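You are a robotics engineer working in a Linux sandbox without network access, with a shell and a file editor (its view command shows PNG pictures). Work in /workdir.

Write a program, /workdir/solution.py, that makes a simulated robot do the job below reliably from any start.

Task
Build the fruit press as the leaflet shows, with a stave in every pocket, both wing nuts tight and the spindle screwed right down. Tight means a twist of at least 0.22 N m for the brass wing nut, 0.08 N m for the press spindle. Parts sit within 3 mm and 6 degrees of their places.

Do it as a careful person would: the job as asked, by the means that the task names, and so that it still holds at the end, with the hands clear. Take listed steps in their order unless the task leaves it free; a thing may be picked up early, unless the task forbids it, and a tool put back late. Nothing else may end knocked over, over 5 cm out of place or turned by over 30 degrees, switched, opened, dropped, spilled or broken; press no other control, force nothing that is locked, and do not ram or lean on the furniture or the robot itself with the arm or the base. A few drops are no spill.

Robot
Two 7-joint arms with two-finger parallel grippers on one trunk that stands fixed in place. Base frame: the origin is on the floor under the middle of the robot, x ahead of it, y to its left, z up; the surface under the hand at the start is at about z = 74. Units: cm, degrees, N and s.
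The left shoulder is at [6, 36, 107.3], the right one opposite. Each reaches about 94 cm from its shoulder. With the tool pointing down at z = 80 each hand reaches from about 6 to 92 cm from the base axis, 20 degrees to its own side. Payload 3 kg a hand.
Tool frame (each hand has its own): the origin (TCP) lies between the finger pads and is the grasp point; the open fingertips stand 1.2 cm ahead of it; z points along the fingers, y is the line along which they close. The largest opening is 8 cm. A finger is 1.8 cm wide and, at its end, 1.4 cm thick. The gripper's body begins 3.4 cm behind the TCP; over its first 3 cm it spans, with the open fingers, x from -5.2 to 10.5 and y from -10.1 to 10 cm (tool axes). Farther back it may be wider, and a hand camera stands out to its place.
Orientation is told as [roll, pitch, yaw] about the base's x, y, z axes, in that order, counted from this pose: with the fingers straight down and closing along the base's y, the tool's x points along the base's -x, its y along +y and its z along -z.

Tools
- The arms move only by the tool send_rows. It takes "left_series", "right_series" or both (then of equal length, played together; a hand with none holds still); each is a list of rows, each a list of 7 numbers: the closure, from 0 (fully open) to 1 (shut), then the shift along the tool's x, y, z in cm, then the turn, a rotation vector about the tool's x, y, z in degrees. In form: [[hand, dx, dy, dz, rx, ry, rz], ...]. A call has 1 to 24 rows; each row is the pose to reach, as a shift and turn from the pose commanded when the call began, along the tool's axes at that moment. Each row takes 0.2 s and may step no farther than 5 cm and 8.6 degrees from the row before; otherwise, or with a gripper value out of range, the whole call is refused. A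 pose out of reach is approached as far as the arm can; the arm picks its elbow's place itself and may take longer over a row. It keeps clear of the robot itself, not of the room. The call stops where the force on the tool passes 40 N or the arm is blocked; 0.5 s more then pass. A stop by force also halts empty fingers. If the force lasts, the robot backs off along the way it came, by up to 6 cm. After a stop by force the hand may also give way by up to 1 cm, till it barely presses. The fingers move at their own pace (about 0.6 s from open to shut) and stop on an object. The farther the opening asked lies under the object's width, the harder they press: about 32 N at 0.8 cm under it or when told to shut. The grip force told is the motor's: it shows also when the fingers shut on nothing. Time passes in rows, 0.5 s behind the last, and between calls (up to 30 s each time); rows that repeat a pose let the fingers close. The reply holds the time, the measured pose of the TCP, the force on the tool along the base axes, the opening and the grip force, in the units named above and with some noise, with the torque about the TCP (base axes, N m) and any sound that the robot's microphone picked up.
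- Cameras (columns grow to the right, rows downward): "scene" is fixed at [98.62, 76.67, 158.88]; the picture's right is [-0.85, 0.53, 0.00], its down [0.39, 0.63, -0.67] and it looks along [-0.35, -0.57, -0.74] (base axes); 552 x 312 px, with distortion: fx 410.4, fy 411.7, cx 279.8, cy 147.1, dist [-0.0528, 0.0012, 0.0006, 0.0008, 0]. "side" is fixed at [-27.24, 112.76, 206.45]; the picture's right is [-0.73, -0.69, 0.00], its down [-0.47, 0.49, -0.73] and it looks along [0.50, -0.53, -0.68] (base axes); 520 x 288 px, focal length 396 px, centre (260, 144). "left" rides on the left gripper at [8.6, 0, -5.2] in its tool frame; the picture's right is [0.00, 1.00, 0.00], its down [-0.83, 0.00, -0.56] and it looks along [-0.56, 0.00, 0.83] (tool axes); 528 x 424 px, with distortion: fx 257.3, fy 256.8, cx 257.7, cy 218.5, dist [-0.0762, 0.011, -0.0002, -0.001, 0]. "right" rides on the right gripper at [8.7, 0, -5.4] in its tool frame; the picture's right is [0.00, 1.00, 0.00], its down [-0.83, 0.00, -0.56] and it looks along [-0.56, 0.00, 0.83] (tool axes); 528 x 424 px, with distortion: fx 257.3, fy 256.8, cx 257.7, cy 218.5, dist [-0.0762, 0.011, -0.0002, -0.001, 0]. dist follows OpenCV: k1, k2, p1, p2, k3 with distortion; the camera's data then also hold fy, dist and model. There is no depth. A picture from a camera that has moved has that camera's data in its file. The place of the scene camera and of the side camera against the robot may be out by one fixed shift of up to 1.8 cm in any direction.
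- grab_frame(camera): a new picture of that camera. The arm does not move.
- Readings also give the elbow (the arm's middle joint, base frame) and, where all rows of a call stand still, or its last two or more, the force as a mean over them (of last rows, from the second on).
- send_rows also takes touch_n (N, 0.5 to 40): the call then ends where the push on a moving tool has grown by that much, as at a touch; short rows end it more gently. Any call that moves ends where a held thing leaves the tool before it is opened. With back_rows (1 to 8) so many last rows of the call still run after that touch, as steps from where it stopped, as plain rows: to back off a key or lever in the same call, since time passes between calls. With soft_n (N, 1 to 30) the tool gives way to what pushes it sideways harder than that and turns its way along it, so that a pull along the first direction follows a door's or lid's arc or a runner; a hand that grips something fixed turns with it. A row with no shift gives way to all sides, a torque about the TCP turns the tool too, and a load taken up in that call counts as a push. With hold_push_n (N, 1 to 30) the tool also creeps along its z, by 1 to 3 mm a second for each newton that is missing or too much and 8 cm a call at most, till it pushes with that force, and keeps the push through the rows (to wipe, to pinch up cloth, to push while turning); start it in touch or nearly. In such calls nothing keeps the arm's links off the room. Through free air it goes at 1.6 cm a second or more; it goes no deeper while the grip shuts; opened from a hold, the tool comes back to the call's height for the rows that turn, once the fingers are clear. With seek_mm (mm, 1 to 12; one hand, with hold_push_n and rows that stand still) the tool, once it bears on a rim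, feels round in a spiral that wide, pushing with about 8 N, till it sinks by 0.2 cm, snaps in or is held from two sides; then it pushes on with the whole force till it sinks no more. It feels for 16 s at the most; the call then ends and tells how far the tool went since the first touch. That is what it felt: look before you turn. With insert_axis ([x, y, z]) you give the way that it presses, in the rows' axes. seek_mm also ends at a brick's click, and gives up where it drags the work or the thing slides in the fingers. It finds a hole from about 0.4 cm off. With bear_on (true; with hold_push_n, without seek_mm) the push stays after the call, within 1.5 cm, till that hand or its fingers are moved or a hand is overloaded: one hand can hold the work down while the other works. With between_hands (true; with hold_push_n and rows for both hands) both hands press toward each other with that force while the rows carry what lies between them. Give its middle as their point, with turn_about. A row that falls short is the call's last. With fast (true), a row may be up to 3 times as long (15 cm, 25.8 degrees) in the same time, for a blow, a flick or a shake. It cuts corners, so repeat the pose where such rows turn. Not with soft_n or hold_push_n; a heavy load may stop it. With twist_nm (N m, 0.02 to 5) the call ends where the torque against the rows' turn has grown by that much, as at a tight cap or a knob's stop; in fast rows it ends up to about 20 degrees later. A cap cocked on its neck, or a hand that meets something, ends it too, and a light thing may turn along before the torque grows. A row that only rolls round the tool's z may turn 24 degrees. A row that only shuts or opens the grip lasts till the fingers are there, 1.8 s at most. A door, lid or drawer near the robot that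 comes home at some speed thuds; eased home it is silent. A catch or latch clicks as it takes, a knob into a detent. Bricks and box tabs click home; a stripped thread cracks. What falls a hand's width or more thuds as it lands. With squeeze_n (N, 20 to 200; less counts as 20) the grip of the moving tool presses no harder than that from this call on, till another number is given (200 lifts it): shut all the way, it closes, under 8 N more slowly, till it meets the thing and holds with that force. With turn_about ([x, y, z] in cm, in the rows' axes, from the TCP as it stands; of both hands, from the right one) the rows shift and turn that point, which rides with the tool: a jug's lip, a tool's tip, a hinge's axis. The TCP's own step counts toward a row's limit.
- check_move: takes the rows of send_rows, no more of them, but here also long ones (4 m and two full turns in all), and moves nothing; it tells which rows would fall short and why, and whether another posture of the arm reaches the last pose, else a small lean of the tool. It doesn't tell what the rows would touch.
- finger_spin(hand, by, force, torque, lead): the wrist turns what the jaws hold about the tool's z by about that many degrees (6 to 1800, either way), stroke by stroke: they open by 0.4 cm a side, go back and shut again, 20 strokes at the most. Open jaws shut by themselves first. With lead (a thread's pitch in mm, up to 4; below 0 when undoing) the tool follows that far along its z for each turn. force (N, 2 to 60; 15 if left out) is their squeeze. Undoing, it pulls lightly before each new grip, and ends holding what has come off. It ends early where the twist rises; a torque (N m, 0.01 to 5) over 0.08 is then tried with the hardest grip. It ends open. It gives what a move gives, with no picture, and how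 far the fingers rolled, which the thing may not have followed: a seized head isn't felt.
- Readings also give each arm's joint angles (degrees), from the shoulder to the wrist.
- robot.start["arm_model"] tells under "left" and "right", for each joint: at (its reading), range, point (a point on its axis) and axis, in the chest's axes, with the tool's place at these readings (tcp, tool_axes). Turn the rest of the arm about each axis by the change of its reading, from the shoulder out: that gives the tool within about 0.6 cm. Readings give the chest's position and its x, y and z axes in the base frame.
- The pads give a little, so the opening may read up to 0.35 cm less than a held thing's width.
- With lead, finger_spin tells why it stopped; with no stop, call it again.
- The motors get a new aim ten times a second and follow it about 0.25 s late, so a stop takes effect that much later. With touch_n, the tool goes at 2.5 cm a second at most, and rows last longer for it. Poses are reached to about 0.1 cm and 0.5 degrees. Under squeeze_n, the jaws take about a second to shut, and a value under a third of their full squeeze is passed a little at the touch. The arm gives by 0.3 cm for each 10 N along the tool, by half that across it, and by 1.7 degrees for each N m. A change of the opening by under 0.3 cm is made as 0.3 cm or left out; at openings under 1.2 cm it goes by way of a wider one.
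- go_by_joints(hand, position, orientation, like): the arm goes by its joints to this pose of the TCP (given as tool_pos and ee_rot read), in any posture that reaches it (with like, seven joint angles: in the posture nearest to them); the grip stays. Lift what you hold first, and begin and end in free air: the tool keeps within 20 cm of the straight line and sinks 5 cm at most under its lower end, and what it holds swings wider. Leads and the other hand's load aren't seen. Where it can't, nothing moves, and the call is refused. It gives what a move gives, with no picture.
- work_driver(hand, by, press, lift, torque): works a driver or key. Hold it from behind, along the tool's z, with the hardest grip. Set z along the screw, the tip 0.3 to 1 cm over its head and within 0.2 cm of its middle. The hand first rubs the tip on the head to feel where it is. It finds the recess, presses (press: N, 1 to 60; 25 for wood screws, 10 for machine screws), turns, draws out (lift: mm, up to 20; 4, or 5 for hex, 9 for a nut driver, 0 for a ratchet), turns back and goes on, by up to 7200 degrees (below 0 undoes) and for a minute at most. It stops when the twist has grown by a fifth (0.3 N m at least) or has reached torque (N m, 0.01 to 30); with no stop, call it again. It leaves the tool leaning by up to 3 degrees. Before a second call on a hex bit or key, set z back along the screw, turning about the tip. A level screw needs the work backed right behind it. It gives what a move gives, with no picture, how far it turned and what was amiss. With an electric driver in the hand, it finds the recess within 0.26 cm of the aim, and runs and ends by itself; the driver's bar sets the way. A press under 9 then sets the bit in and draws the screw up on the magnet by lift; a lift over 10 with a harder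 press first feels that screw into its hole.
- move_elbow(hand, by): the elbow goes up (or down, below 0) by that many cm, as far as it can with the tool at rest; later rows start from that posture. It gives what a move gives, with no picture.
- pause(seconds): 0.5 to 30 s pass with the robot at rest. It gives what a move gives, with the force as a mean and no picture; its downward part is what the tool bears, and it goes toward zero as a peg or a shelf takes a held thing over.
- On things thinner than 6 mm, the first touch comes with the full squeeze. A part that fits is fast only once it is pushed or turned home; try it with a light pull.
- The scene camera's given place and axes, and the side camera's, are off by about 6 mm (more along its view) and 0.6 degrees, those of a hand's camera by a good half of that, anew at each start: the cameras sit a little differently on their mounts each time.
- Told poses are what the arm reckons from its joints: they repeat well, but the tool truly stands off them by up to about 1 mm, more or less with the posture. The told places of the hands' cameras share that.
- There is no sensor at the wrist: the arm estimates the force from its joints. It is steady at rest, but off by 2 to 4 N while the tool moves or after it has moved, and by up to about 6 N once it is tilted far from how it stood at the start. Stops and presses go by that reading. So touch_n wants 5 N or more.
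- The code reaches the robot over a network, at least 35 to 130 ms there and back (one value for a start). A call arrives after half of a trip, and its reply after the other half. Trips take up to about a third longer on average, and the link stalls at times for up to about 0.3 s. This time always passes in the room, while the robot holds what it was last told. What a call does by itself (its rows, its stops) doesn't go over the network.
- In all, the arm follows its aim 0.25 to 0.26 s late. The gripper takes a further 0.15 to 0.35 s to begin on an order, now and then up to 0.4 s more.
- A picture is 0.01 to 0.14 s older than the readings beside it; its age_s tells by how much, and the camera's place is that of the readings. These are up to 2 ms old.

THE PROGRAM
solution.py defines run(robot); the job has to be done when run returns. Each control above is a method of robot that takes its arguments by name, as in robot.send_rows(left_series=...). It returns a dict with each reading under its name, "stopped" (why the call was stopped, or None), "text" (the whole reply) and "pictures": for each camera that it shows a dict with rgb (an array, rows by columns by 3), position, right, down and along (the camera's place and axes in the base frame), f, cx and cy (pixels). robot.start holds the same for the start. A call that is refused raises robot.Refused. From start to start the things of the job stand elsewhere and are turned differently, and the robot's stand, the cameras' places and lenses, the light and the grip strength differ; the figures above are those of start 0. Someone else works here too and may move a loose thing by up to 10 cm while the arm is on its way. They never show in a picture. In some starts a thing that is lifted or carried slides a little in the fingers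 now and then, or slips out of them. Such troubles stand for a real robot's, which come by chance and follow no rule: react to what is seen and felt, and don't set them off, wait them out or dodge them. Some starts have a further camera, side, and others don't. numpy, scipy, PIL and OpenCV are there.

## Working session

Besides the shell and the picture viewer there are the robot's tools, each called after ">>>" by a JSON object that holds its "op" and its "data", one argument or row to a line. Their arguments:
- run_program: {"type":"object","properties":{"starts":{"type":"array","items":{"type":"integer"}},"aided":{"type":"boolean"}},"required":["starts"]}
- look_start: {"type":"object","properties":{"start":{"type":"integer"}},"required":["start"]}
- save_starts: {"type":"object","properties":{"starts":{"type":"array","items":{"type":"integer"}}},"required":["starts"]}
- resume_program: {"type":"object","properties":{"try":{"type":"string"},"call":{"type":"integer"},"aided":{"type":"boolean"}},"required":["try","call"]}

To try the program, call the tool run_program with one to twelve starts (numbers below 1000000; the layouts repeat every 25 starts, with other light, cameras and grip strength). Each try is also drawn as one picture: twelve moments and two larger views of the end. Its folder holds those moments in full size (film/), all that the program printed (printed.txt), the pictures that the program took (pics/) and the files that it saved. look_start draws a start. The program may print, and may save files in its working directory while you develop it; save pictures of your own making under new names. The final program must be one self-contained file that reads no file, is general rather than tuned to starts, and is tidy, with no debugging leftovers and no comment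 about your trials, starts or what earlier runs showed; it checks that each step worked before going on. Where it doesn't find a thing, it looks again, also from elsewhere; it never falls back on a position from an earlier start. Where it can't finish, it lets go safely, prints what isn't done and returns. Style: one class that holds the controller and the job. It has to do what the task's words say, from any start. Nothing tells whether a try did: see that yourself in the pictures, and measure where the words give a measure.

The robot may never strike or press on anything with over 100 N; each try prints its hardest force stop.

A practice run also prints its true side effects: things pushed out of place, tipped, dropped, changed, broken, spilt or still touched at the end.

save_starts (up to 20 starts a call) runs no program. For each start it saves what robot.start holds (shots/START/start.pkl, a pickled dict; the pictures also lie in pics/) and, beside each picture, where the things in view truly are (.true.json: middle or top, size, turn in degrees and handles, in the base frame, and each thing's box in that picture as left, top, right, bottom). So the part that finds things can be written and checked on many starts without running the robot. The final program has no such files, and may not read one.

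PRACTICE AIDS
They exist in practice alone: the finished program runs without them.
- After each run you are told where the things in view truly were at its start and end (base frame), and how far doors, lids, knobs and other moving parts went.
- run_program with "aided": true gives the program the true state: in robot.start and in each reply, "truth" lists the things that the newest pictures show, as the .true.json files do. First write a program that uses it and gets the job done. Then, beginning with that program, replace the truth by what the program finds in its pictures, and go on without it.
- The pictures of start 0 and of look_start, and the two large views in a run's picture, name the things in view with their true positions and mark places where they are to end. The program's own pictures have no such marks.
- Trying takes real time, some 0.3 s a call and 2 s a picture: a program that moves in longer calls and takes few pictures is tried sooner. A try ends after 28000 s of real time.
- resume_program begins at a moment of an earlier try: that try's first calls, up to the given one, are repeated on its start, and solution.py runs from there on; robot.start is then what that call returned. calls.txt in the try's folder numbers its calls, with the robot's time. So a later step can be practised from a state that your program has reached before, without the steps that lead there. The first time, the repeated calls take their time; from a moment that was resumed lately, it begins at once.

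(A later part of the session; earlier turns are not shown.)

```bash
cd /workdir && sed -n 244,281p src/2_*.py; cat src/6_*.py
```

```text
ROOM = {"beam": 1, "hoop": 4, "rack": 5, "plate": 3, "block": 2.5, "drain": 3.5, "nut": 0.7, "lying spindle": 0.1}
COLOURS = {"drain": "steel", "stave": "wood", "hoop": "red", "plate": "yellow", "beam": "red", "nut": "yellow", "spindle": "steel",
           "handle": "black"}
SYMMETRY = {"pan": 360, "hoop": 180, "beam": 180, "plate": 0, "drain": 0, "nut": 180, "block": 90, "rack": 180,
            "lying spindle": 360, "standing spindle": 180}


def box_points(low, high, spacing=0.18):
    grid = np.stack(np.meshgrid(*[np.linspace(a, b, math.ceil((b - a) / spacing) + 1) for a, b in zip(low, high)]), -1).reshape(-1, 3)
    return grid[(np.isclose(grid, low) | np.isclose(grid, high)).any(1)]


def tube_points(inner, outer, bottom, top, x=0.0, spacing=0.18):
    def ring(radius, z):
        angles = np.linspace(0, 2 * np.pi, math.ceil(2 * np.pi * radius / spacing) + 2)
        return np.c_[x + radius * np.cos(angles), radius * np.sin(angles), np.full(len(angles), z)]
    return np.vstack([ring(r, z) for r in np.linspace(inner, outer, math.ceil((outer - inner) / spacing) + 1) for z in (bottom, top)]
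                     + [ring(outer, z) for z in np.arange(bottom, top, spacing)])


SOLIDS = {name: np.vstack(pieces) for name, pieces in {
    "pan": [tube_points(4.45, 7.6, 0, PAN_RIM), tube_points(0, 4.45, 0, PAN_FLOOR), box_points((-1, 7, 2), (1, 10.1, 4)),
            box_points((-12.8, -1.9, 0), (12.8, 1.9, 2.6))]
    + [tube_points(0, r, 2.6, top, x) for x in (POST, -POST) for r, top in ((0.9, POST_SHOULDER), (0.4, POST_TIP))],
    "drain": [tube_points(0, 4.35, 0, 0.4), tube_points(0, 1.8, 0, DRAIN_TOP)],
    "plate": [tube_points(0, 4.55, 0, 1.4), tube_points(0, 1.2, 0, PLATE_TOP)],
    "hoop": [tube_points(4.85, 6.4, 0, HOOP_TOP)] + [box_points((x - 1, -1, 0), (x + 1, 1, HOOP_TOP)) for x in (7.35, -7.35)],
    "beam": [box_points((-12.5, -1.6, 0), (12.5, 1.6, BEAM_TOP)), tube_points(0, 1.5, 0, BUSH_TOP)],
    "nut": [tube_points(0, 0.87, 0, NUT_TOP), box_points((-1.72, -0.2, 0.5), (1.72, 0.2, 2.05))],
    "block": [box_points((-3.2, -3.2, 0), (3.2, 3.2, BLOCK_TOP))],
    "rack": [box_points((-10.4, -6.6, 0), (10.4, 6.6, RACK_TOP))],
    "stave": [box_points((-1.1, -0.45, 0), (1.1, 0.45, STAVE))],
    "spindle": [tube_points(0, 0.62, 0, HUB_BOTTOM), tube_points(0, HUB_RADIUS, HUB_BOTTOM, SPINDLE_TOP),
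                box_points((-3.9, -0.6, HANDLE - 0.6), (3.9, 0.6, HANDLE + 0.6))],
    "handle": [box_points((x - 1.1, -0.6, HANDLE - 0.6), (x + 1.1, 0.6, HANDLE + 0.6)) for x in (2.8, -2.8)],
    "leaflet": [np.array([(x, y, min(1.8 * x, 28)) for x in np.arange(0, 18, 0.18) for y in np.arange(-21.5, 21.5, 0.18)])],
}.items()}

    # ------------------------------------------------------------ eyes

    def known(self, *without):
        """The things whose places on the table and in the press are known, apart from those named."""
        without += (self.load.name,) if self.load else ()
        return [thing for name, thing in self.things.items() if name not in without and not (thing.lost and thing.kind == "stave")]

    def terrain(self, *without):
        return terrain_of(self.known(*without))

    def gap_to(self, names, points):
        """How near the points come to the things of those names, seen from above."""
        return terrain_of([self.things[name] for name in names]).distance[cells(points)].min()

    def cover(self, near, *without):
        """Points on whatever may hide something near a pose from a camera."""
        points = [transform(thing.pose, SOLIDS[thing.kind]) for thing in self.known("leaflet", *without) if apart(thing.pose, near) < 24]
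        if self.load and self.load.name not in without:
            points.append(transform(self.tool(self.load.hand) @ self.load.hold, SOLIDS[self.things[self.load.name].kind]))
        return np.vstack(points) if points else None

    def look(self, hand):
        self.send(hand, [np.eye(4)])
        self.check_load(hand)
        picture = self.robot.grab_frame(camera=hand)["pictures"][hand]
        return make_view(picture, self.lens[hand], self.tool(hand), self.gap(hand))

    def look_at(self, hand, point, distance=24.0, turn=0.0, aside=0.0, pitches=(12, 0, -10, -20, -30)):
        """A picture of a point from the side that is turned so far from the shoulder's; None if the arm can't get there."""
        terrain = self.terrain()
        for pitch in pitches:
            tool = tool_at(point, bearing(point - SHOULDERS[hand]) + turn, pitch)
            tool = tool @ frame((0, aside, 0) - CAMERA - distance * CAMERA_AXIS)
            tool = raised(tool, max(0.0, 2.0 - self.headroom(hand, tool, terrain)))
            if slack(hand, tool) > 0.5:
                self.travel(hand, tool)
                return self.look(hand)
        return None

    def overview(self, sway=0.0):
        """Two pictures of the table from each hand; the sway moves the places that they are taken from."""
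        views = []
        for hand, side in (("right", -1), ("left", 1)):
            for camera, pitch in (((50 + sway, side * (20 - sway), 120 - sway), 14), ((62 - sway, side * (42 + sway), 116), 8)):
                self.travel(hand, tool_at(camera, 0, pitch) @ frame(-CAMERA))
                views.append(self.look(hand))
            if self.lens[hand].table_hue is None:
                self.lens[hand].table_hue = table_hue(views[-2:])
        return views

    def close_views(self, point, distance=24.0, count=2, first=0):
        """Pictures of a point from different sides, taken by the nearer hand if it is free; the first sides may be left out."""
        views = []
        for hand in sorted(SHOULDERS, key=lambda hand: np.linalg.norm(point - SHOULDERS[hand]) + 30 * bool(self.load and self.load.hand == hand)):
            for turn in np.sign(WRIST_MIDDLE[hand]) * np.array([-15, 60, 150, -95, 20][first:]):
                views += filter(None, [self.look_at(hand, point, distance, turn)])
                if len(views) == count - first:
                    return views
        return views

    def note(self, name, kind, pose, carrier=None):
        self.things[name] = SimpleNamespace(name=name, kind=kind, pose=pose, carrier=carrier, lost=False, misses=0)

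    def lose(self, name, trouble):
        self.things[name].lost, self.things[name].carrier = True, None
        raise RuntimeError(trouble)

    def fitted(self, name):
        return self.things[name].carrier == "pan"

    def riders(self, name):
        return [thing for thing in self.things.values() if thing.carrier == name]

    def shift(self, name, pose):
        """Notes a new pose of a thing and of all that stands in it."""
        for thing in self.riders(name):
            thing.pose = pose @ inverse(self.things[name].pose) @ thing.pose
        self.things[name].pose = pose

    def candidates(self, name, kind, views, around=None):
        """Where the pictures seem to show a thing, near a point or anywhere on the table, the likeliest first."""
        region = (self.front - 1, 103, -72, 68)
        if around is not None:
            region = (max(region[0], around[0] - 17), around[0] + 17, around[1] - 17, around[1] + 17)
        others = [thing for thing in self.known(name) if thing.carrier != name and not thing.lost]
        distance, matches = terrain_of(others).distance, []
        staves = [transform(thing.pose, SOLIDS["stave"]) for thing in others if thing.kind == "stave"]
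        cover = np.vstack(staves) if staves else None
        if kind == "stave":
            solids = {thing.name: transform(thing.pose, SOLIDS[thing.kind]) for thing in others if thing.kind != "leaflet"}
            alike = np.vstack([points for other, points in solids.items() if self.things[other].kind in ("stave", "plate", "nut")])
            return [pose for score, pose in detect_staves(views, region, np.vstack(list(solids.values())), alike) if score > 0.1]
        if kind == "pan":
            matches = [match for some in [views] + [[view] for view in views] for match in detect(some, kind, region, cover=cover)]
            return [fit(views, shape_of(kind), pose, (1, 1, 0, 0, 0, 6), (12, 8, 5, 3), cover=cover)[0]
                    for score, pose in sorted(matches, key=lambda match: -match[0])[:3]]
        for pattern in ("lying spindle", "standing spindle") if kind == "spindle" else (kind,):
            for score, pose in detect(views, pattern, region, 3, lambda at: distance[cells(at)] >= ROOM.get(pattern, 0), cover=cover):
                if pattern == "lying spindle":
                    pose = pose @ SPINDLE_LYING
                elif pattern == "standing spindle" and apart(pose, self.things["block"].pose) < 1.5:
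                    pose = raised(pose, BLOCK_TOP - HUB_BOTTOM)
                elif pattern == "standing spindle" and apart(pose, self.things["block"].pose) > 8:
                    continue
                matches.append((score, pose))
        return [pose for score, pose in sorted(matches, key=lambda match: -match[0])[:4]]

    def survey(self):
        """Finds every thing: the large ones in an overview, so that they can't be taken for small ones, then those from near by."""
        views = self.first_views = self.overview()
        self.front, self.things = table_front(views), {}
        for kind in ("pan", "leaflet", "beam", "hoop", "rack", "plate", "block", "drain"):
            if kind == "leaflet":
                pose = detect(views, kind, (self.things["pan"].pose[0, 3] + 8, 115, -30, 45), yaws=np.arange(-14, 15, 2))[0][1]
            else:
                pose = self.candidates(kind, kind, views)[0]
            self.note(kind, kind, pose)
            for k, slot in enumerate(SLOTS if kind == "rack" else ()):
                self.note(f"stave {k + 1}", "stave", pose @ slot, "rack")
        block = self.things["block"].pose
        views = views + self.close_views(transform(block, UP * 2), 28)
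        for name in ("first nut", "second nut", "spindle"):
            self.note(name, name.split()[-1], block)
            if not self.find(name, views):
                raise RuntimeError(f"the {name} is nowhere to be seen")
        across = np.concatenate([transform(thing.pose, SOLIDS[thing.kind])[:, 1] for thing in self.known()])
        self.sides = [table_side(self.first_views, self.front, start) for start in (across.min() - 2, across.max() + 2)]

    def inspect(self, name, count=1):
        """Measures a thing from near by; tells whether it is where it was last seen."""
        thing = self.things[name]
        middle = transform(thing.pose, (SOLIDS[thing.kind].min(0) + SOLIDS[thing.kind].max(0)) / 2)
        views = self.close_views(middle, 18 + SOLIDS[thing.kind][:, 0].max() / 2, count)
        return bool(views) and self.measure(name, views)

    def homes(self, name):
        """The places that are made for a part, each with the thing that it is in."""
        base = {"stave": "rack", "spindle": "block"}.get(self.things[name].kind)
        taken = [thing.pose for thing in self.riders("rack")]
        seats = {"rack": SLOTS, "block": [upright(z=BLOCK_TOP - HUB_BOTTOM, yaw=yaw) for yaw in range(0, 180, 30)]}.get(base, [])
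        homes = [(base, self.things[base].pose @ seat) for seat in seats] + [("pan", self.things["pan"].pose @ seat) for seat in SEATS.get(name, [])[:6]]
        return [(base, pose) for base, pose in homes if base != "rack" or all(apart(pose, other) > 1 for other in taken)]

    def shown_at(self, name, home, views):
        """A part's pose in a place that is made for it, and how well the pictures show it there; 0 if they don't."""
        kind, cover = self.things[name].kind, self.cover(home, name)
        threaded = kind in THREADS
        spread = (0.1, 0.1, 0.5 * threaded, 0, 0, 10 * threaded)
        pose, share, _ = fit(views, shape_of(kind), home, spread, (10, 7, 5, 3, 2)[0 if threaded else 2:], cover=cover)
        shown = share > 0.45 and apart(pose, home) < 0.4 and colour_share(views, kind, pose, cover) > 0.22
        return pose if threaded else home, share * shown

    def find_at_home(self, name, views):
        """Tells whether a part has come to rest in a place that is made for it, near where it was last seen."""
        thing = self.things[name]
        pose, share, base = best_fit([(None, 0, None)] + [(*self.shown_at(name, home, views), base)
                                                          for base, home in self.homes(name) if apart(home, thing.pose) < 14])
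        if share:
            thing.pose, thing.carrier = pose, base
        return share > 0

    def find_ajar(self, name, views):
        """Tells whether one of the flat parts rests on the press, aslant or beside its seat."""
        thing = self.things[name]
        seat = self.things["pan"].pose @ SEATS[name][0]
        if apart(seat, thing.pose) > 14:
            return False
        cover = self.cover(seat, name)
        pose, share, _ = best_fit(fit(views, shape_of(thing.kind), raised(seat, height), (1, 1, 1, 8, 8, 8 * bool(SYMMETRY[thing.kind])),
                                      (18, 13, 9, 7, 5, 3, 2), cover=cover) for height in (0.5, 1.5, 2.5))
        found = share > 0.6 and colour_share(views, thing.kind, pose, cover) > 0.4
        if found:
            thing.pose = pose
        return found

    def find(self, name, views=None):
        """Looks for a thing round the place where it was last seen, then all over the table; tells whether it was found."""
        thing = self.things[name]
        last, thing.lost, thing.carrier = thing.pose, False, None
        for attempt in range(4):
            around = None if attempt % 2 or views else last[:3, 3]
            views = views or (self.overview(2.0 * attempt) if around is None else self.close_views(around, 30 + 2 * attempt))
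            if around is not None and self.find_at_home(name, views):
                return True
            if around is not None and name in ("drain", "hoop", "plate", "beam") and self.find_ajar(name, views):
                return True
            if thing.kind == "stave" and around is not None:
                views += self.close_views(around, 30 + 2 * attempt, 4, len(views))
            for pose in self.candidates(name, thing.kind, views, around):
                if thing.kind == "rack":
                    pose = pose @ upright(yaw=180 * (abs(wrapped(yaw_of(pose) - yaw_of(last))) > 90))
                self.shift(name, pose)
                if self.inspect(name, 3 if thing.kind == "stave" else 1):
                    return True
            self.shift(name, last)
            views = None
        thing.lost = True
        return False

    def empty_pockets(self):
        filled = [thing.pose for thing in self.riders("pan") if thing.kind == "stave"]
        return [k for k in range(12) if all(apart(self.things["pan"].pose @ POCKETS[k], pose) > 1 for pose in filled)]

    def fit_pan(self, views, mount_spread=None):
        """Measures the pan where it was last seen, and an uncalibrated camera's mount with it; tells whether it is there."""
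        pan, spread, empty = self.things["pan"].pose, (1, 1, 0, 0, 0, 4), self.empty_pockets()
        cover = self.cover(pan, "pan")
        if not mount_spread and not views[0].lens.calibrated:
            mount_spread = (0.3, 0.3, 0.7, 0.3, 0.3, 0.3)

        def shape(eye):
            sharp = [(pan_edges(empty), "R"), (post_edges(eye, not self.fitted("beam")), "any")]
            return sharp if len(empty) > 6 else sharp + edges_of("pan", eye)

        def fine(pose, _, mount):
            return fit(views, shape, pose, spread, (3, 2.5, 2, 1.5), cover=cover, mount_spread=mount_spread, mount=mount)

        pose, share, mount = fine(pan, 0, None)
        if share < 0.85 or mount_spread:
            rough = [fit(views, shape_of("pan"), pan, spread, (16, 11, 7, 4, 3), cover=cover, mount_spread=loose) for loose in {None, mount_spread}]
            pose, share, mount = best_fit([(pose, share, mount)] + [fine(*start) for start in rough])
        there = share > (0.58 if self.riders("pan") and apart(pose, pan) < 0.3 else 0.72)
        if there:
            self.shift("pan", pose)
            if mount_spread:
                views[0].lens.mount = mount
        return there

    def calibrate(self, hand):
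        """Finds how the hand's camera sits on its mount, from pictures of the pan taken all round."""
        middle, way = transform(self.things["pan"].pose, UP * PAN_RIM), np.sign(WRIST_MIDDLE[hand])
        views = [self.look_at(hand, middle, distance, way * turn, aside, pitches)
                 for turn, distance, aside, pitches in ((-85, 24, 0, (12, 0)), (0, 23, 10, (0, -10, -20)), (0, 27, -10, (0, -10, -20)),
                                                        (85, 24, 0, (12, 0)), (170, 23, 9, (15, 25)), (170, 26, -9, (25, 15)))]
        views = [view for view in views if view]
        if len(views) < 3 or not self.fit_pan(views, (0.5, 0.5, 0.7, 0.5, 0.5, 0.5)):
            self.lose("pan", "the pan is not where it was seen")
        self.lens[hand].calibrated = True

    def measure(self, name, views):
        """Measures a thing on the table where it was last seen; tells whether it is there."""
        thing = self.things[name]
        if thing.kind == "pan":
            return self.fit_pan(views)
        if thing.kind == "spindle":
            return self.measure_spindle(views)
        if thing.kind == "stave":
            return self.measure_stave(name, views)
        staves = [inverse(thing.pose) @ stave.pose for stave in self.riders(name)]
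        shape = functools.partial(rack_edges, staves=staves) if name == "rack" else shape_of(thing.kind)
        turn = 0 if thing.kind in ("drain", "plate") else 8
        cover = self.cover(thing.pose, name)
        pose, share, _ = best_fit(fit(views, shape, thing.pose, (1, 1, 0, 0, 0, turn), (26, 18, 12, 8, 5, 3, 2, 1.5)[first:], cover=cover)
                                  for first in (4, 2, 0))
        if share > 0.45:
            self.shift(name, pose)
        return share > 0.45 or thing.kind == "nut" and self.measure_fallen_nut(name, views)

    def measure_fallen_nut(self, name, views):
        thing = self.things[name]
        cover = self.cover(thing.pose, name)
        pose, share, _ = best_fit(fit(views, shape_of("nut"), upright(*thing.pose[:2, 3], TABLE, yaw) @ lying, (1, 1, 0.05, 8, 8, 20),
                                      (12, 8, 5, 3, 2, 1.5), cover=cover) for lying in NUT_LYING for yaw in range(0, 360, 30))
        if share > 0.82:
            thing.pose = resting("nut", pose)
        return share > 0.82

    def confirm(self, name, view):
        if not self.measure(name, [view]):
            self.lose(name, f"the {name} is not where it was seen")

    def measure_spindle(self, views):
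        """The spindle either stands or lies on its hub, with either end of its handle down and its tip pointing either way."""
        thing = self.things["spindle"]
        lying, cover = lean_of(thing.pose) > 45, self.cover(thing.pose, "spindle")
        hub = upright(z=HANDLE - 1)
        spread = (0.6, 0.02, 0.6, 0.3, 6, 3) if lying else (0.6, 0.6, 0.05, 0, 0, 10)
        shape, ways = shape_of("spindle", inverse(hub)), [thing.pose @ hub] + [thing.pose @ hub @ frame(0.7 * UP, rotation((0, 180, 0)))] * lying
        pose, share, _ = best_fit(fit(views, shape, way @ upright(yaw=roll), spread, reaches, way[:3, :3], cover) for way in ways
                                  for roll in ((-9, 0, 9) if lying else range(-28, 29, 14))
                                  for reaches in ((5, 4, 3, 2), (12, 8, 5, 3, 2), (24, 17, 12, 8, 5, 3, 2)))
        if share < 0.6 or lying and colour_share(views, "handle", pose @ inverse(hub), cover) < 0.2:
            return False
        thing.pose = upright(*transform(pose, UP)[:2], TABLE, bearing(pose[:3, 2]) + 90) @ SPINDLE_LYING if lying else pose @ inverse(hub)
        return True

    def measure_stave(self, name, views):
        """A stave outside the rack may lie any way: several pictures tell how, and a single one only checks it."""
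        thing, middle = self.things[name], upright(z=STAVE / 2)
        shape, cover, pose = shape_of("stave", inverse(middle)), self.cover(thing.pose, name), thing.pose @ middle
        choices = [thing.pose]
        if len(views) > 1:
            for steps in ([upright(yaw=roll) for roll in range(0, 180, 30)], [upright(z=shift) for shift in (0, -1.6, 1.6)]):
                pose = best_fit(fit(views, shape, pose @ step, (1, 1, 1, 10, 10, 30), (12, 8, 5, 3, 2), (pose @ step)[:3, :3], cover) for step in steps)[0]
            pose = max((pose @ inverse(middle) @ flip for flip in STAVE_FLIPS), key=lambda flipped: flipped[2, 2])
            level = [resting("stave", pose), resting("stave", pose @ upright(yaw=90)), upright(*pose[:2, 3], TABLE, yaw_of(pose))]
            level += [raised(rest, RACK_TOP) for rest in level]
            choices = [rest for rest in level if abs(transform(rest - pose, [0 * UP, STAVE * UP])).max() < 0.7] or [pose]
        pose, share, _ = best_fit(fit(views, shape, choice @ middle, (0.3, 0.3, 0, 0, 0, 3), (6, 4, 3, 2), cover=cover) for choice in choices)
        if share < 0.5 or colour_share(views, "stave", pose @ inverse(middle), cover) < 0.45:
            return False
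        thing.pose = pose @ inverse(middle)
        return True

    def measure_load(self, view):
        """Measures how the part sits in the fingers, where it may have slid or swung; tells whether it was seen."""
        load, axes = self.load, view.tool[:3, :3]
        kind, hold = self.things[load.name].kind, load.hold
        if kind == "stave" and load.grasp.fits:
            hold = inverse(load.grasp.tool)
            hold[2, 3] = load.hold[2, 3]
            pose = fit([view], shape_of("stave tip", hold), view.tool, (0.4, 0, 0.05, 0, 3, 0), (16, 8, 4, 2), axes)[0]
            pose, share, _ = fit([view], shape_of("held stave", hold), pose, (0.05, 0.08, 0.03, 0.5, 0.3, 0.7), (4, 3, 2), axes)
        else:
            play, turn = (0.03, 5 if load.grasp.fits else 0.7) if kind in THREADS else (0.15, 0.7)
            shape = shape_of(kind, hold)
            steady = best_fit(fit([view], shape, view.tool @ upright(yaw=yaw), (play, 0.05, 0.08, 0.2, 0.4, turn), (7, 5, 3, 2), axes)
                              for yaw in (0, turn, -turn))
            slid = best_fit(fit([view], shape, raised(view.tool, -drop), (0.3, 0.08, 0.3, 0.5, 3, turn), (18, 13, 9, 7, 5, 3, 2)[first:], axes)
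                            for drop in (0, 0.5, 1.0) for first in (0, 3))
            way = np.linalg.norm(transform(slid[0] - view.tool, hold[:3, 3]))
            pose, share, _ = slid if slid[1] > steady[1] + 0.08 + 0.06 * way else steady
        if share > 0.45:
            load.hold = inverse(view.tool) @ pose @ hold
        return share > 0.45
```

```bash
cd /workdir && cat src/4_*.py; cat tmp/r4.py tmp/r5.py
```

```text
# ---------------------------------------------------------------- room for the hands

SHOULDERS = {"left": np.array([6.0, 36.0, 107.3]), "right": np.array([6.0, -36.0, 107.3])}
WRIST_MIDDLE, WRIST_RANGE = {"left": -45.0, "right": 45.0}, 152.0
WRIST_REACH, STROKE_START, STROKE_END, ARM_GIVE = 71.3, 140.0, -110.0, 1.7
ELBOW_UP = [-20, -27, 0, 150, 0, 55, -20]
MAP_CORNER, MAP_CELL, MAP_SHAPE = np.array([10.0, -95.0]), 0.2, (600, 950)
HAND = np.vstack([box_points((-2, -10.1, -5), (2, 10.1, -3.4), 0.55), box_points((-3.2, -10.1, -10), (3.2, 10.1, -5), 0.8),
                  box_points((-5.2, -3, -8), (-3.2, 3, -4.2), 0.7), box_points((3, -2.3, -9), (8.5, 2.3, -5), 0.7),
                  box_points((8.5, -2.3, -8), (10.6, 2.3, -4), 0.6), box_points((-4, -9.5, -16), (4, 9.5, -10), 0.8),
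                  tube_points(4.8, 4.8, -26, -10, spacing=0.8)])

# The steps aside in which a hole is felt for, and the spots at which a part can be pressed on to drag it.
SEARCH = ((0, 0), (0, 0), (1, 0), (-1, 0), (0, 1), (0, -1), (1, 1), (-1, -1), (1, -1), (-1, 1), (2, 0), (-2, 0), (0, 2), (0, -2))
PRESS_SPOTS = {"nut": [UP], "stave": [UP * z for z in (STAVE / 2, 1.2, STAVE - 1.2)], "beam": [(x, 0, 0) for x in (0, 8, -8)],
               "spindle": [UP * (HANDLE - 1), UP * 3, (3, 0, HANDLE), (-3, 0, HANDLE)],
               **{kind: [radius * heading(angle) for angle in range(0, 360, 45)] for kind, radius in (("drain", 3.3), ("plate", 3.5), ("hoop", 5.6))}}


def cells(points):
    index = np.rint((points[..., :2] - MAP_CORNER) / MAP_CELL).astype(int)
    return index[..., 0].clip(0, MAP_SHAPE[0] - 1), index[..., 1].clip(0, MAP_SHAPE[1] - 1)


def terrain_of(things):
    """Maps of the table: the things' heights with a slim and with a wide margin, and the distance to the nearest."""
    height = np.zeros(MAP_SHAPE, np.float32)
    for thing in things:
        points = transform(thing.pose, SOLIDS[thing.kind])
        np.maximum.at(height, cells(points), points[:, 2])
    slim, wide = (cv2.dilate(height, cv2.getStructuringElement(cv2.MORPH_ELLIPSE, (n, n))) for n in (3, 15))
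    return SimpleNamespace(slim=np.maximum(slim, TABLE), wide=wide, costs={},
                           distance=cv2.distanceTransform(np.uint8(slim == 0), cv2.DIST_L2, 5) * MAP_CELL)


def wrist_of(hand, tool):
    """Where the wrist stands for a tool pose, and how far its last joint is from the middle of its range."""
    along = tool[:3, 2]
    flange = tool[:3, 3] - 20.7 * along
    outward = flange - SHOULDERS[hand]
    outward = unit(outward - along * (outward @ along))
    roll = math.degrees(math.atan2(np.cross(outward, tool[:3, 0]) @ along, -outward @ tool[:3, 0]))
    return flange - 8.8 * outward, wrapped(roll - WRIST_MIDDLE[hand])


def slack(hand, tool):
    """How much farther the arm could stretch at a tool pose; below 0 where it can't take the pose."""
    wrist, roll = wrist_of(hand, tool)
    stretch = np.linalg.norm(wrist - SHOULDERS[hand])
    return WRIST_REACH - stretch if abs(roll) < WRIST_RANGE and stretch > 24 else -99.0


def within_reach(hand, tool):
    """The tool pose, drawn in towards the shoulder as far as the arm needs it to be."""
    stretch = wrist_of(hand, tool)[0] - SHOULDERS[hand]
    return frame(-stretch * (1, 1, 0) * max(0.0, 1 - WRIST_REACH / np.linalg.norm(stretch))) @ tool


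@functools.cache
def hand_points(gap):
    finger = np.vstack([box_points(low, high, 0.45) for low, high in finger_boxes(gap)])
    return np.vstack([finger, finger * (1, -1, 1), HAND])


def forearm_points(hand, tool):
    """Points on the underside of the wrist and forearm, which is less certain as the tool leans."""
    wrist = wrist_of(hand, tool)[0]
    forearm = unit(unit(SHOULDERS[hand] - wrist) + (0, SHOULDERS[hand][1] / 300, 0.36))
    along, across = (grid.reshape(-1, 1) for grid in np.meshgrid(np.arange(-4, 21.0), np.arange(-12, 13.0)))
    depth = 5.2 + np.linalg.norm(tool[:2, 2]) * abs(across) / 6 + np.minimum(along, 0) / 2
    return wrist + along * forearm + across * unit(np.cross(tool[:3, 2], forearm)) - depth * UP


def arm_points(hand, tool, gap):
    return np.vstack([transform(tool, hand_points(round(gap, 1))), forearm_points(hand, tool)])


def awkwardness(hand, tool, gap, terrain):
    """A cost for putting the hand there from above: high when stretched or close to things, infinite when it can't."""
    key = hand, gap, np.rint(100 * tool).astype(np.int32).tobytes()
    if key not in terrain.costs:
        terrain.costs[key] = effort(hand, tool, gap, terrain)
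    return terrain.costs[key]


def effort(hand, tool, gap, terrain):
    spare = slack(hand, tool)
    if spare < 0 or tool[2, 2] > -0.6:
        return math.inf
    points = arm_points(hand, tool, gap)
    at = cells(points)
    if (points[:, 2] - terrain.slim[at]).min() < 0.12:
        return math.inf
    near = (points[:, 2] - terrain.wide[at] < 0.6).sum()
    outward = tool[:3, 2] @ heading(bearing(tool[:3, 3] - SHOULDERS[hand])) if spare > 15 else 0.0
    across = -tool[1, 3] * np.sign(SHOULDERS[hand][1])
    return (0.25 * max(0.0, 4 - spare) + 0.4 * math.log1p(near) + 0.5 * (wrist_of(hand, tool)[1] / WRIST_RANGE) ** 2
            + 4 * max(0.0, outward - 0.45) + max(0.0, across - 5) / 8)


def fitting_grasps(kind):
    """The holds that a part can be put into the press with."""
    return [grasp for grasp in grasps_of(kind) if grasp.fits]


@functools.cache
def grasps_of(kind):
    """The ways to hold a part: the tool's pose in its frame, the width held, the opening to come with, a cost, and whether the
    part can be put into the press with it. A threaded part is put in with the tool along its axis, for the wrist to turn it."""
    def leaning(position, yaws, pitches, width, opening, cost=0.0, fits=True, lying=np.eye(4)):
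        return [SimpleNamespace(tool=inverse(lying) @ tool_at(position, yaw, pitch), width=width, opening=opening,
                                cost=cost + abs(pitch) / 15, fits=fits) for yaw in yaws for pitch in pitches]
    around, both = range(0, 360, 15), (0, 180)
    if kind == "pan":
        return leaning((0, 0, PAN_RIM + 0.05), range(15, 360, 30), (0, 10, 20, 30, -10, -20), 3.2, 3.2)
    if kind == "drain":
        fingertips = [grasp for yaw in around for grasp in leaning(0.9 * heading(yaw) + 2.75 * UP, (yaw,), (14, 18, 22, 26), 3.56, 5.6, 3, False)]
        return leaning((0, 0, 2.1), around, (0, 12, 22, 30, 36, -12), 3.56, 5.6) + fingertips
    if kind == "plate":
        return leaning((0, 0, 4.9), around, (0, 12, 22, 32, 42, 48, -12), 2.4, 4.8)
    if kind == "hoop":
        lugs = [grasp for side in (1, -1) for yaw in both for pitch, x, z in ((0, 7.6, 1.5), (12, 7.7, 1.5), (22, 7.85, 1.6), (32, 8.0, 1.65), (-12, 7.7, 1.5))
                for grasp in leaning((side * x, 0, z), (yaw,), (pitch,), 2.0, 3.8, 0.0 if (side > 0) == (yaw == 0) else 1.5)]
        return lugs + [grasp for angle in around if abs(wrapped(angle, 180)) >= 30
                       for grasp in leaning(5.62 * heading(angle) + 1.64 * UP, (angle + 90, angle - 90), (0, 15, 30), 1.55, 3.6, 1.0, False)]
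    if kind == "beam":
        return leaning((0, 0, 1.7), both, (0, 12, 22, 32, 42, -12), 3.2, 5.4)
    if kind == "stave":
        grasps = leaning((0, 0, STAVE - 0.3), both, (0,), 0.9, 3.4)
        for lying, width in STAVE_LYING:
            for x, pitch in ((3.4, 40), (3.5, 55), (3.7, 70), (3.9, 88), (3, 20), (3, 0), (0, 0), (0, -12), (0, 25)):
                for higher in (0, 0.25):
                    height = 0.14 + higher + heading(pitch) @ (1.2, 0.9, 0)
                    grasps += leaning((x, 0, height), (0,), (pitch,), width, width + 1.5, 4 * higher - pitch / 15, False, lying)
        return grasps
    if kind == "nut":
        fallen = [grasp for yaw, pitch, y, z in ((-90, 46, -0.6, 1.63), (-90, 20, -0.2, 1.58), (-90, 0, -0.4, 1.35), (90, 0, -0.4, 1.35), (90, -26, -0.2, 1.62))
                  for lying in NUT_LYING for higher in (0, 0.3) for grasp in leaning((0, y, z + higher), (yaw,), (pitch,), 3.4, 4.8, 3 + 4 * higher, False, lying)]
        return (leaning((0, 0, NUT_GRIP), both, (0,), 1.7, 3.2) + leaning((0, 0, NUT_GRIP), (20, -20, 160, 200), (0,), 1.7, 3.4, 0.8)
                + leaning((0, 0, 2.1), (90, -90), (0,), 3.4, 4.8, 1.5) + leaning((0, 0, 2.1), (90, -90), (15, 30, -15), 3.4, 4.8, 1.5, False) + fallen)
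    if kind == "spindle":
        grasps = leaning((0, 0, SPINDLE_GRIP), both, (0,), 2.4, 4.6) + leaning((0, 1.65, 2.17), (-90,), (40,), 2.4, 4.4, -2, False, SPINDLE_LYING)
        for yaw, pitch, y in ((90, 0, 1.9), (90, 15, 2.1), (90, 30, 2.25), (-90, 0, 1.9), (-90, -12, 2.15)):
            for shift, width in ((0, 2.4), (1.5, 1.3)):
                grasps += leaning((0, y + shift, 1.63), (yaw,), (pitch,), width, width + 1.4, (1.7 + shift) / 2, False, SPINDLE_LYING)
        return grasps + [grasp for x in (2.7, -2.7) for grasp in leaning((x, 0, 1.62), both, (0,), 1.2, 2.6, 2.5, False, SPINDLE_LYING)]
    raise KeyError(kind)


exec(open('/workdir/dev/off.py').read())
S=pickle.load(open('tmp/surveys.pkl','rb')); keys=list(S)[int(sys.argv[1])::2]
old_pattern=pattern_of
def ramp(v,w): return np.clip(v/w,0,1).astype(np.float32)
VAR={'old':lambda r:[(0.4,"steel",(r>1.8)&(r<4.3),(r>5)&(r<6.2))],
 'ridge':lambda r:[(0.4,"ridge",(r>3.7)&(r<4.4),(r>4.8)&(r<6))],
 'ridge2':lambda r:[(0.4,"ridge",(r>2)&(r<4.4),(r>4.8)&(r<6))],
 'both':lambda r:[(0.4,"steel",(r>1.8)&(r<4.3),(r>5)&(r<6.2)),(0.4,"ridge",(r>3.7)&(r<4.4),(r>4.8)&(r<6))]}
out={}
for s in keys:
    run,c=S[s]; V=overview_of(run)
    f=glob.glob(f'runs/{run}/v012_*')
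    things=pickle.load(open(f[0],'rb'))['things'] if f else pickle.load(open(glob.glob('runs/061_start131/v005_*')[0],'rb'))['things']
    if f: things=pickle.load(open(glob.glob(f'runs/{run}/v005_*')[0],'rb'))['things']
    b=PressBuilder.__new__(PressBuilder); b.load=None; b.front=table_front(V); b.things={n:t for n,t in things.items() if n!='drain'}
    for t in b.things.values(): t.lost=False
    for v in V:
        colour_class(v,'steel'); hue,light=hues(v); a,bb=np.moveaxis(hue-v.lens.table_hue,-1,0); plain=1-ramp(abs(a+bb)-0.22,0.15)
        v.cache['classes']['ridge']=ramp(light-cv2.GaussianBlur(light,(0,0),3)-0.02,0.06)*plain
    dist=terrain_of(b.known()).distance; staves=np.vstack([transform(t.pose,SOLIDS['stave']) for t in b.things.values() if t.kind=='stave']); row=[]
    for name,var in VAR.items():
        pattern_of=lambda k,x,y:var(np.hypot(x,y))
        M=detect(V,'drain',(b.front-1,103,-72,68),4,lambda at:dist[cells(at)]>=3.5,cover=staves)
        t=max([m[0] for m in M if np.linalg.norm(m[1][:2,3]-c)<1.5],default=0); fl=max([m[0] for m in M if np.linalg.norm(m[1][:2,3]-c)>6],default=0); row+=[t,fl]
    out[s]=row
pickle.dump(out,open(f'tmp/r4_{sys.argv[1]}.pkl','wb'))
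import pickle,numpy as np
np.set_printoptions(precision=2,suppress=True,linewidth=170)
o={**pickle.load(open('tmp/r4_0.pkl','rb')),**pickle.load(open('tmp/r4_1.pkl','rb'))}; K=list(o); A=np.array([o[k] for k in K])
for j in range(0,A.shape[1],2):
    r=A[:,j]/np.maximum(A[:,j+1],1e-3); i=np.argsort(r)[:6]; print(j//2,'median',np.median(r).round(1),'true min',A[:,j].min().round(2),'false max',A[:,j+1].max().round(2),[(K[k],round(float(r[k]),1)) for k in i])
print(np.array(o[156]))
```

```bash
cd /workdir && cat dev/off.py; cat dev/trace.py; ls runs/063_start* | head -40; ls runs | tail -30
```

```text
# offline helpers
import glob,pickle,json,sys,time
import os
_src=''.join(open(_f).read() for _f in sorted(glob.glob('/workdir/src/[0-9]*.py'))); _fn=f'/workdir/tmp/all.py'; open(_fn,'w').write(_src); exec(compile(_src,_fn,'exec'))
np.set_printoptions(precision=3,suppress=True,linewidth=170)
def toolof(r,h): return frame(r[h+'_tool_pos'],Rotation.from_euler('xyz',r[h+'_ee_rot'],degrees=True).as_matrix()@TOOL_DOWN)
def lenses(): return {h:SimpleNamespace(mount=np.zeros(6),table_hue=np.zeros(2)) for h in ('left','right')}
def loadv(f,ls=None):
    f=sorted(glob.glob(f))[0]; d=pickle.load(open(f,'rb')); h='left' if '_left' in f else 'right'
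    if ls is None:
        l=SimpleNamespace(mount=d['mount'],table_hue=d['hue'])
    else: l=ls[h]
    l.place=d['place'] if 'place' in d else transform(inverse(toolof(d['read'],h)),d['pic']['position'])
    v=make_view(d['pic'],l,toolof(d['read'],h),d['read'][h+'_finger_gap']); v.hand=h; v.d=d; return v
def tile(ims,cols,out):
    H=max(i.shape[0] for i in ims); W=max(i.shape[1] for i in ims)
    ims=[cv2.copyMakeBorder(i,0,H-i.shape[0],0,W-i.shape[1],0) for i in ims]
    while len(ims)%cols: ims.append(np.zeros_like(ims[0]))
    cv2.imwrite(out,np.vstack([np.hstack(ims[k:k+cols]) for k in range(0,len(ims),cols)]))
def draw(v,shape,pose,sc=3,pad=25,hidden=None):
    im=cv2.resize(v.rgb[:,:,::-1].astype(np.uint8),None,fx=sc,fy=sc,interpolation=cv2.INTER_CUBIC); U=[]; eye=camera_pose(v)[:3,3]
    for E,ch in shape(transform(inverse(pose),eye)):
        P=transform(pose,E[:,:3]); px=project(v,P); ok=in_sight(v,px)
        if hidden: ok&=~hidden(P,eye)
        uv=(px+0.5)*sc-0.5; U.append(uv[ok])
        for u,o in zip(uv,ok): cv2.circle(im,(int(round(u[0])),int(round(u[1]))),1,(0,255,0) if o else (255,0,0),-1)
    U=np.vstack(U)
    if not len(U): return im[:50,:50]
    lo=np.maximum(U.min(0)-pad,0).astype(int); hi=(U.max(0)+pad).astype(int)
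    return im[lo[1]:hi[1],lo[0]:hi[0]]
def xyz(p): return np.r_[p[:3,3],yaw_of(p),lean_of(p)].round(2)
def loadp(run,n,ls):
    f=sorted(glob.glob(f'/workdir/runs/{run}/pics/{int(n):03d}_*.png'))[0]; h=f.split('_')[-1][:-4]; pic=json.load(open(f[:-3]+'json')); pic['rgb']=cv2.imread(f)[:,:,::-1].copy()
    a,d,r=(np.array(pic[k]) for k in('along','down','right')); x=unit(-0.56*a-0.83*d); z=unit(0.83*a-0.56*d); R=np.c_[x,np.cross(z,x),z]
    ls[h].place=CAMERA; tool=frame(np.array(pic['position'])-R@CAMERA,R); v=make_view(pic,ls[h],tool,8.0); v.hand=h; return v
def picnums(run): return sorted({int(os.path.basename(f)[:3]) for f in glob.glob(f'/workdir/runs/{run}/pics/*.png')})[1:]
def overview_of(run):
    ls=lenses()
    V=[loadv(f'/workdir/runs/{run}/v{k:03d}_*.pkl') for k in (1,2,3,4)] if glob.glob(f'/workdir/runs/{run}/v001_*') else [loadp(run,n,ls) for n in picnums(run)[:4]]
    for k in (0,2):
        V[k+1].lens=V[k].lens; V[k].lens.table_hue=table_hue(V[k:k+2])
    return V

# ======== dev only: tracing
import pickle as _pk, time as _time, traceback as _tb
np.set_printoptions(precision=2,suppress=True,linewidth=170)
def _x(p): return None if p is None else np.r_[p[:3,3],yaw_of(p),lean_of(p)].round(2)
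_N=[0]; _C=[0]
import builtins as _bi
_LOG=[]
def print(*a):
    if not _LOG: _LOG.append(open('log.txt','w'))
    _bi.print(*a,file=_LOG[0],flush=True)
class _Rob:
    def __init__(s,r): s._r=r; s.start=r.start; s.Refused=r.Refused; s.pic=None; s.truth=None; s.drop=None; s.last=r.start
    def __getattr__(s,n):
        f=getattr(s._r,n)
        def g(**k):
            if n=='send_rows' and s.drop is not None:
                key=[x for x in k if x.endswith('_series')][0]; rows=k[key]
                if rows[0][0]==1 and any(abs(v)>1e-6 for v in rows[-1][1:4]):
                    if len(rows)>s.drop:
                        w=s.last[key.replace('series','finger_gap')]
                        k[key]=[[1-(w+.5)/8 if i>=s.drop-1 else 1]+r[1:] for i,r in enumerate(rows[:s.drop+2])]; s.drop=None
                        f(**k); o=f(**{key:[[1,0,0,0,0,0,0]]}); _C[0]+=2; print('   INJECTED DROP')
                        o['stopped']='x'; o['text']='the held thing left the tool'; s.last=o; return o
                    s.drop-=len(rows)
            o=f(**k); _C[0]+=1; s.last=o
            if n=='grab_frame': s.pic=o['pictures'][k['camera']]; s.truth=o.get('truth')
            ex=[x for x in o['text'].split('\n') if not x.startswith(('left_','right_','clock','chest','left joints','right joints','stops so far'))]
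            if n not in('grab_frame','check_move') and ex and not('touch_n' in k and len(ex)==1 and 'as much as was asked' in ex[0]): print('      !!',_C[0],n,[e[:260] for e in ex])
            return o
        return g
def _wrap(name,fmt):
    f=getattr(PressBuilder,name,None)
    if f is None: return
    def g(s,*a,**k):
        r=f(s,*a,**k); print(fmt(s,r,*a,**k)); return r
    setattr(PressBuilder,name,g)
_look=PressBuilder.look
def _lk(s,hand):
    v=_look(s,hand); _N[0]+=1
    _pk.dump({'pic':s.robot.pic,'read':{k:x for k,x in s.reading.items() if k!='pictures'},'truth':s.robot.truth,'mount':s.lens[hand].mount,'place':s.lens[hand].place,'hue':s.lens[hand].table_hue,'things':s.things,'load':s.load,'front':s.front},open(f'v{_N[0]:03d}_{hand}.pkl','wb'))
    return v
PressBuilder.look=_lk
_fit=fit
def fit(*a,**k):
    r=_fit(*a,**k); print(f'     v{_N[0]} fit share {r[1]:.2f} moved',r[0][:3,3]-a[2][:3,3],rotvec(r[0]@inverse(a[2])),'' if r[2] is None else r[2]); return r
def _st(s,h): l=s.reading; return f"c{_C[0]} t{l['clock']} {h[0]} {_x(s.tool(h))} F{l.get(h+'_mean force',l[h+'_contact_force'])} M{l[h+'_torque']} gap {l[h+'_finger_gap']}"
_wrap('lower',lambda s,r,h,p,*a,**k:f"    lower left {r:.2f} err {s.tool(h)[:2,3]-p[:2,3]} {rotvec(s.tool(h)@inverse(p))} "+_st(s,h)+(' stop' if s.reading['stopped'] else ''))
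_wrap('take',lambda s,r,n,p:f"  took {n} cost {p.cost:.1f} at {_x(s.things[n].pose)} "+_st(s,p.hand))
_wrap('measure_load',lambda s,r,v:f"    hold {s.load.hold[:3,3]} {rotvec(s.load.hold@frame(axes=TOOL_DOWN))}")
_wrap('fit_pan',lambda s,r,*a:f"    pan {r} {_x(s.things['pan'].pose)}")
def _save(b,tag): _pk.dump({k:v for k,v in b.__dict__.items() if k not in('robot','reading')},open(f'state_{tag}.pkl','wb')); print('== STATE',tag,'after call',_C[0])
def _truth(b,w=''):
    for t in b.robot.grab_frame(camera='scene').get('truth') or []:
        if w in t['name']: print('   T',t['name'],t['centre'],t['yaw'],t['tilt'],t['foot_top_z'])
def _load(robot,path):
    b=PressBuilder.__new__(PressBuilder); b.robot=_Rob(robot); b.reading=robot.start; b.__dict__.update(_pk.load(open(path,'rb')))
    for t in b.things.values():
        t.misses=getattr(t,'misses',0)
    return b
_wrap('roll',lambda s,r,h,a,*x,**k:f"    roll {a:.0f} -> {wrist_of(h,s.tool(h))[1]:.0f} "+_st(s,h)+(' STOP' if r else ''))
_att=PressBuilder.attempt
def _attempt(s,step,*a):
    print('=====',step.__name__,a,'c',_C[0],'t',s.reading['clock'],'v',_N[0])
    r=_att(s,step,*a); _save(s,step.__name__+''.join(a).replace(' ','')); return r
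PressBuilder.attempt=_attempt
def _end():
    _LOG[0].flush()
    L=open('log.txt').read().split('\n')
    for l in L:
        if l.startswith(('Trouble','Not done','The press','Traceback')): _bi.print(l[:150])
_tw=PressBuilder.try_twist
def _twist(s,h):
    g=s.grip; R=[]
    def gg(hh,o): R.extend([s.reading[h+'_torque'][2],s.tool(h)]); return g(hh,o)
    s.grip=gg; r=_tw(s,h); del s.grip
    print(f"    twist {r:.2f} drop {R[0]-s.reading[h+'_torque'][2]:.2f} spring {rotvec(inverse(R[1])@s.tool(h))[2]/1.7:.2f}"); return r
PressBuilder.try_twist=_twist
_wrap('shown_at',lambda s,r,n,h,v:f"    shown_at {n} {r[1]:.2f} colour {colour_share(v,s.things[n].kind,r[0],s.cover(h,n)):.2f}")
_wrap('plan_drag',lambda s,r,n:f"  DRAG {n} at {_x(s.things[n].pose)} "+(f"{r[0]} {_x(r[1])} {r[2]}" if r else 'NONE'))
_gr=PressBuilder.grip
def _grip(s,h,o):
    r=_gr(s,h,o)
    if o==0: print(f"    grip {r}")
    return r
PressBuilder.grip=_grip
runs/063_start110:
calls.txt
film
film.png
log.txt
pics
printed.txt
solution.py
state_fastenfirstnut.pkl
state_fastensecondnut.pkl
state_fastenspindle.pkl
state_fit_partbeam.pkl
state_fit_partdrain.pkl
state_fit_parthoop.pkl
state_fit_partplate.pkl
state_fit_partstave1.pkl
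state_fit_partstave10.pkl
state_fit_partstave11.pkl
state_fit_partstave12.pkl
state_fit_partstave2.pkl
state_fit_partstave3.pkl
state_fit_partstave4.pkl
state_fit_partstave5.pkl
state_fit_partstave6.pkl
state_fit_partstave7.pkl
state_fit_partstave8.pkl
state_fit_partstave9.pkl
state_lay_out.pkl
state_prepare_pan.pkl
state_survey.pkl
state_withdraw.pkl
v001_right.pkl
v002_right.pkl
v003_left.pkl
v004_left.pkl
v005_right.pkl
v006_right.pkl
v007_right.pkl
v008_right.pkl
v009_right.pkl
061_start132
061_start133
061_start134
061_start136
061_start137
062_start134
063_start110
063_start113
063_start134
063_start139
063_start140
063_start141
063_start142
063_start143
063_start144
063_start145
063_start146
063_start147
064_start148
064_start149
064_start150
064_start151
064_start152
064_start153
064_start154
064_start155
064_start156
064_start157
064_start158
064_start159
```

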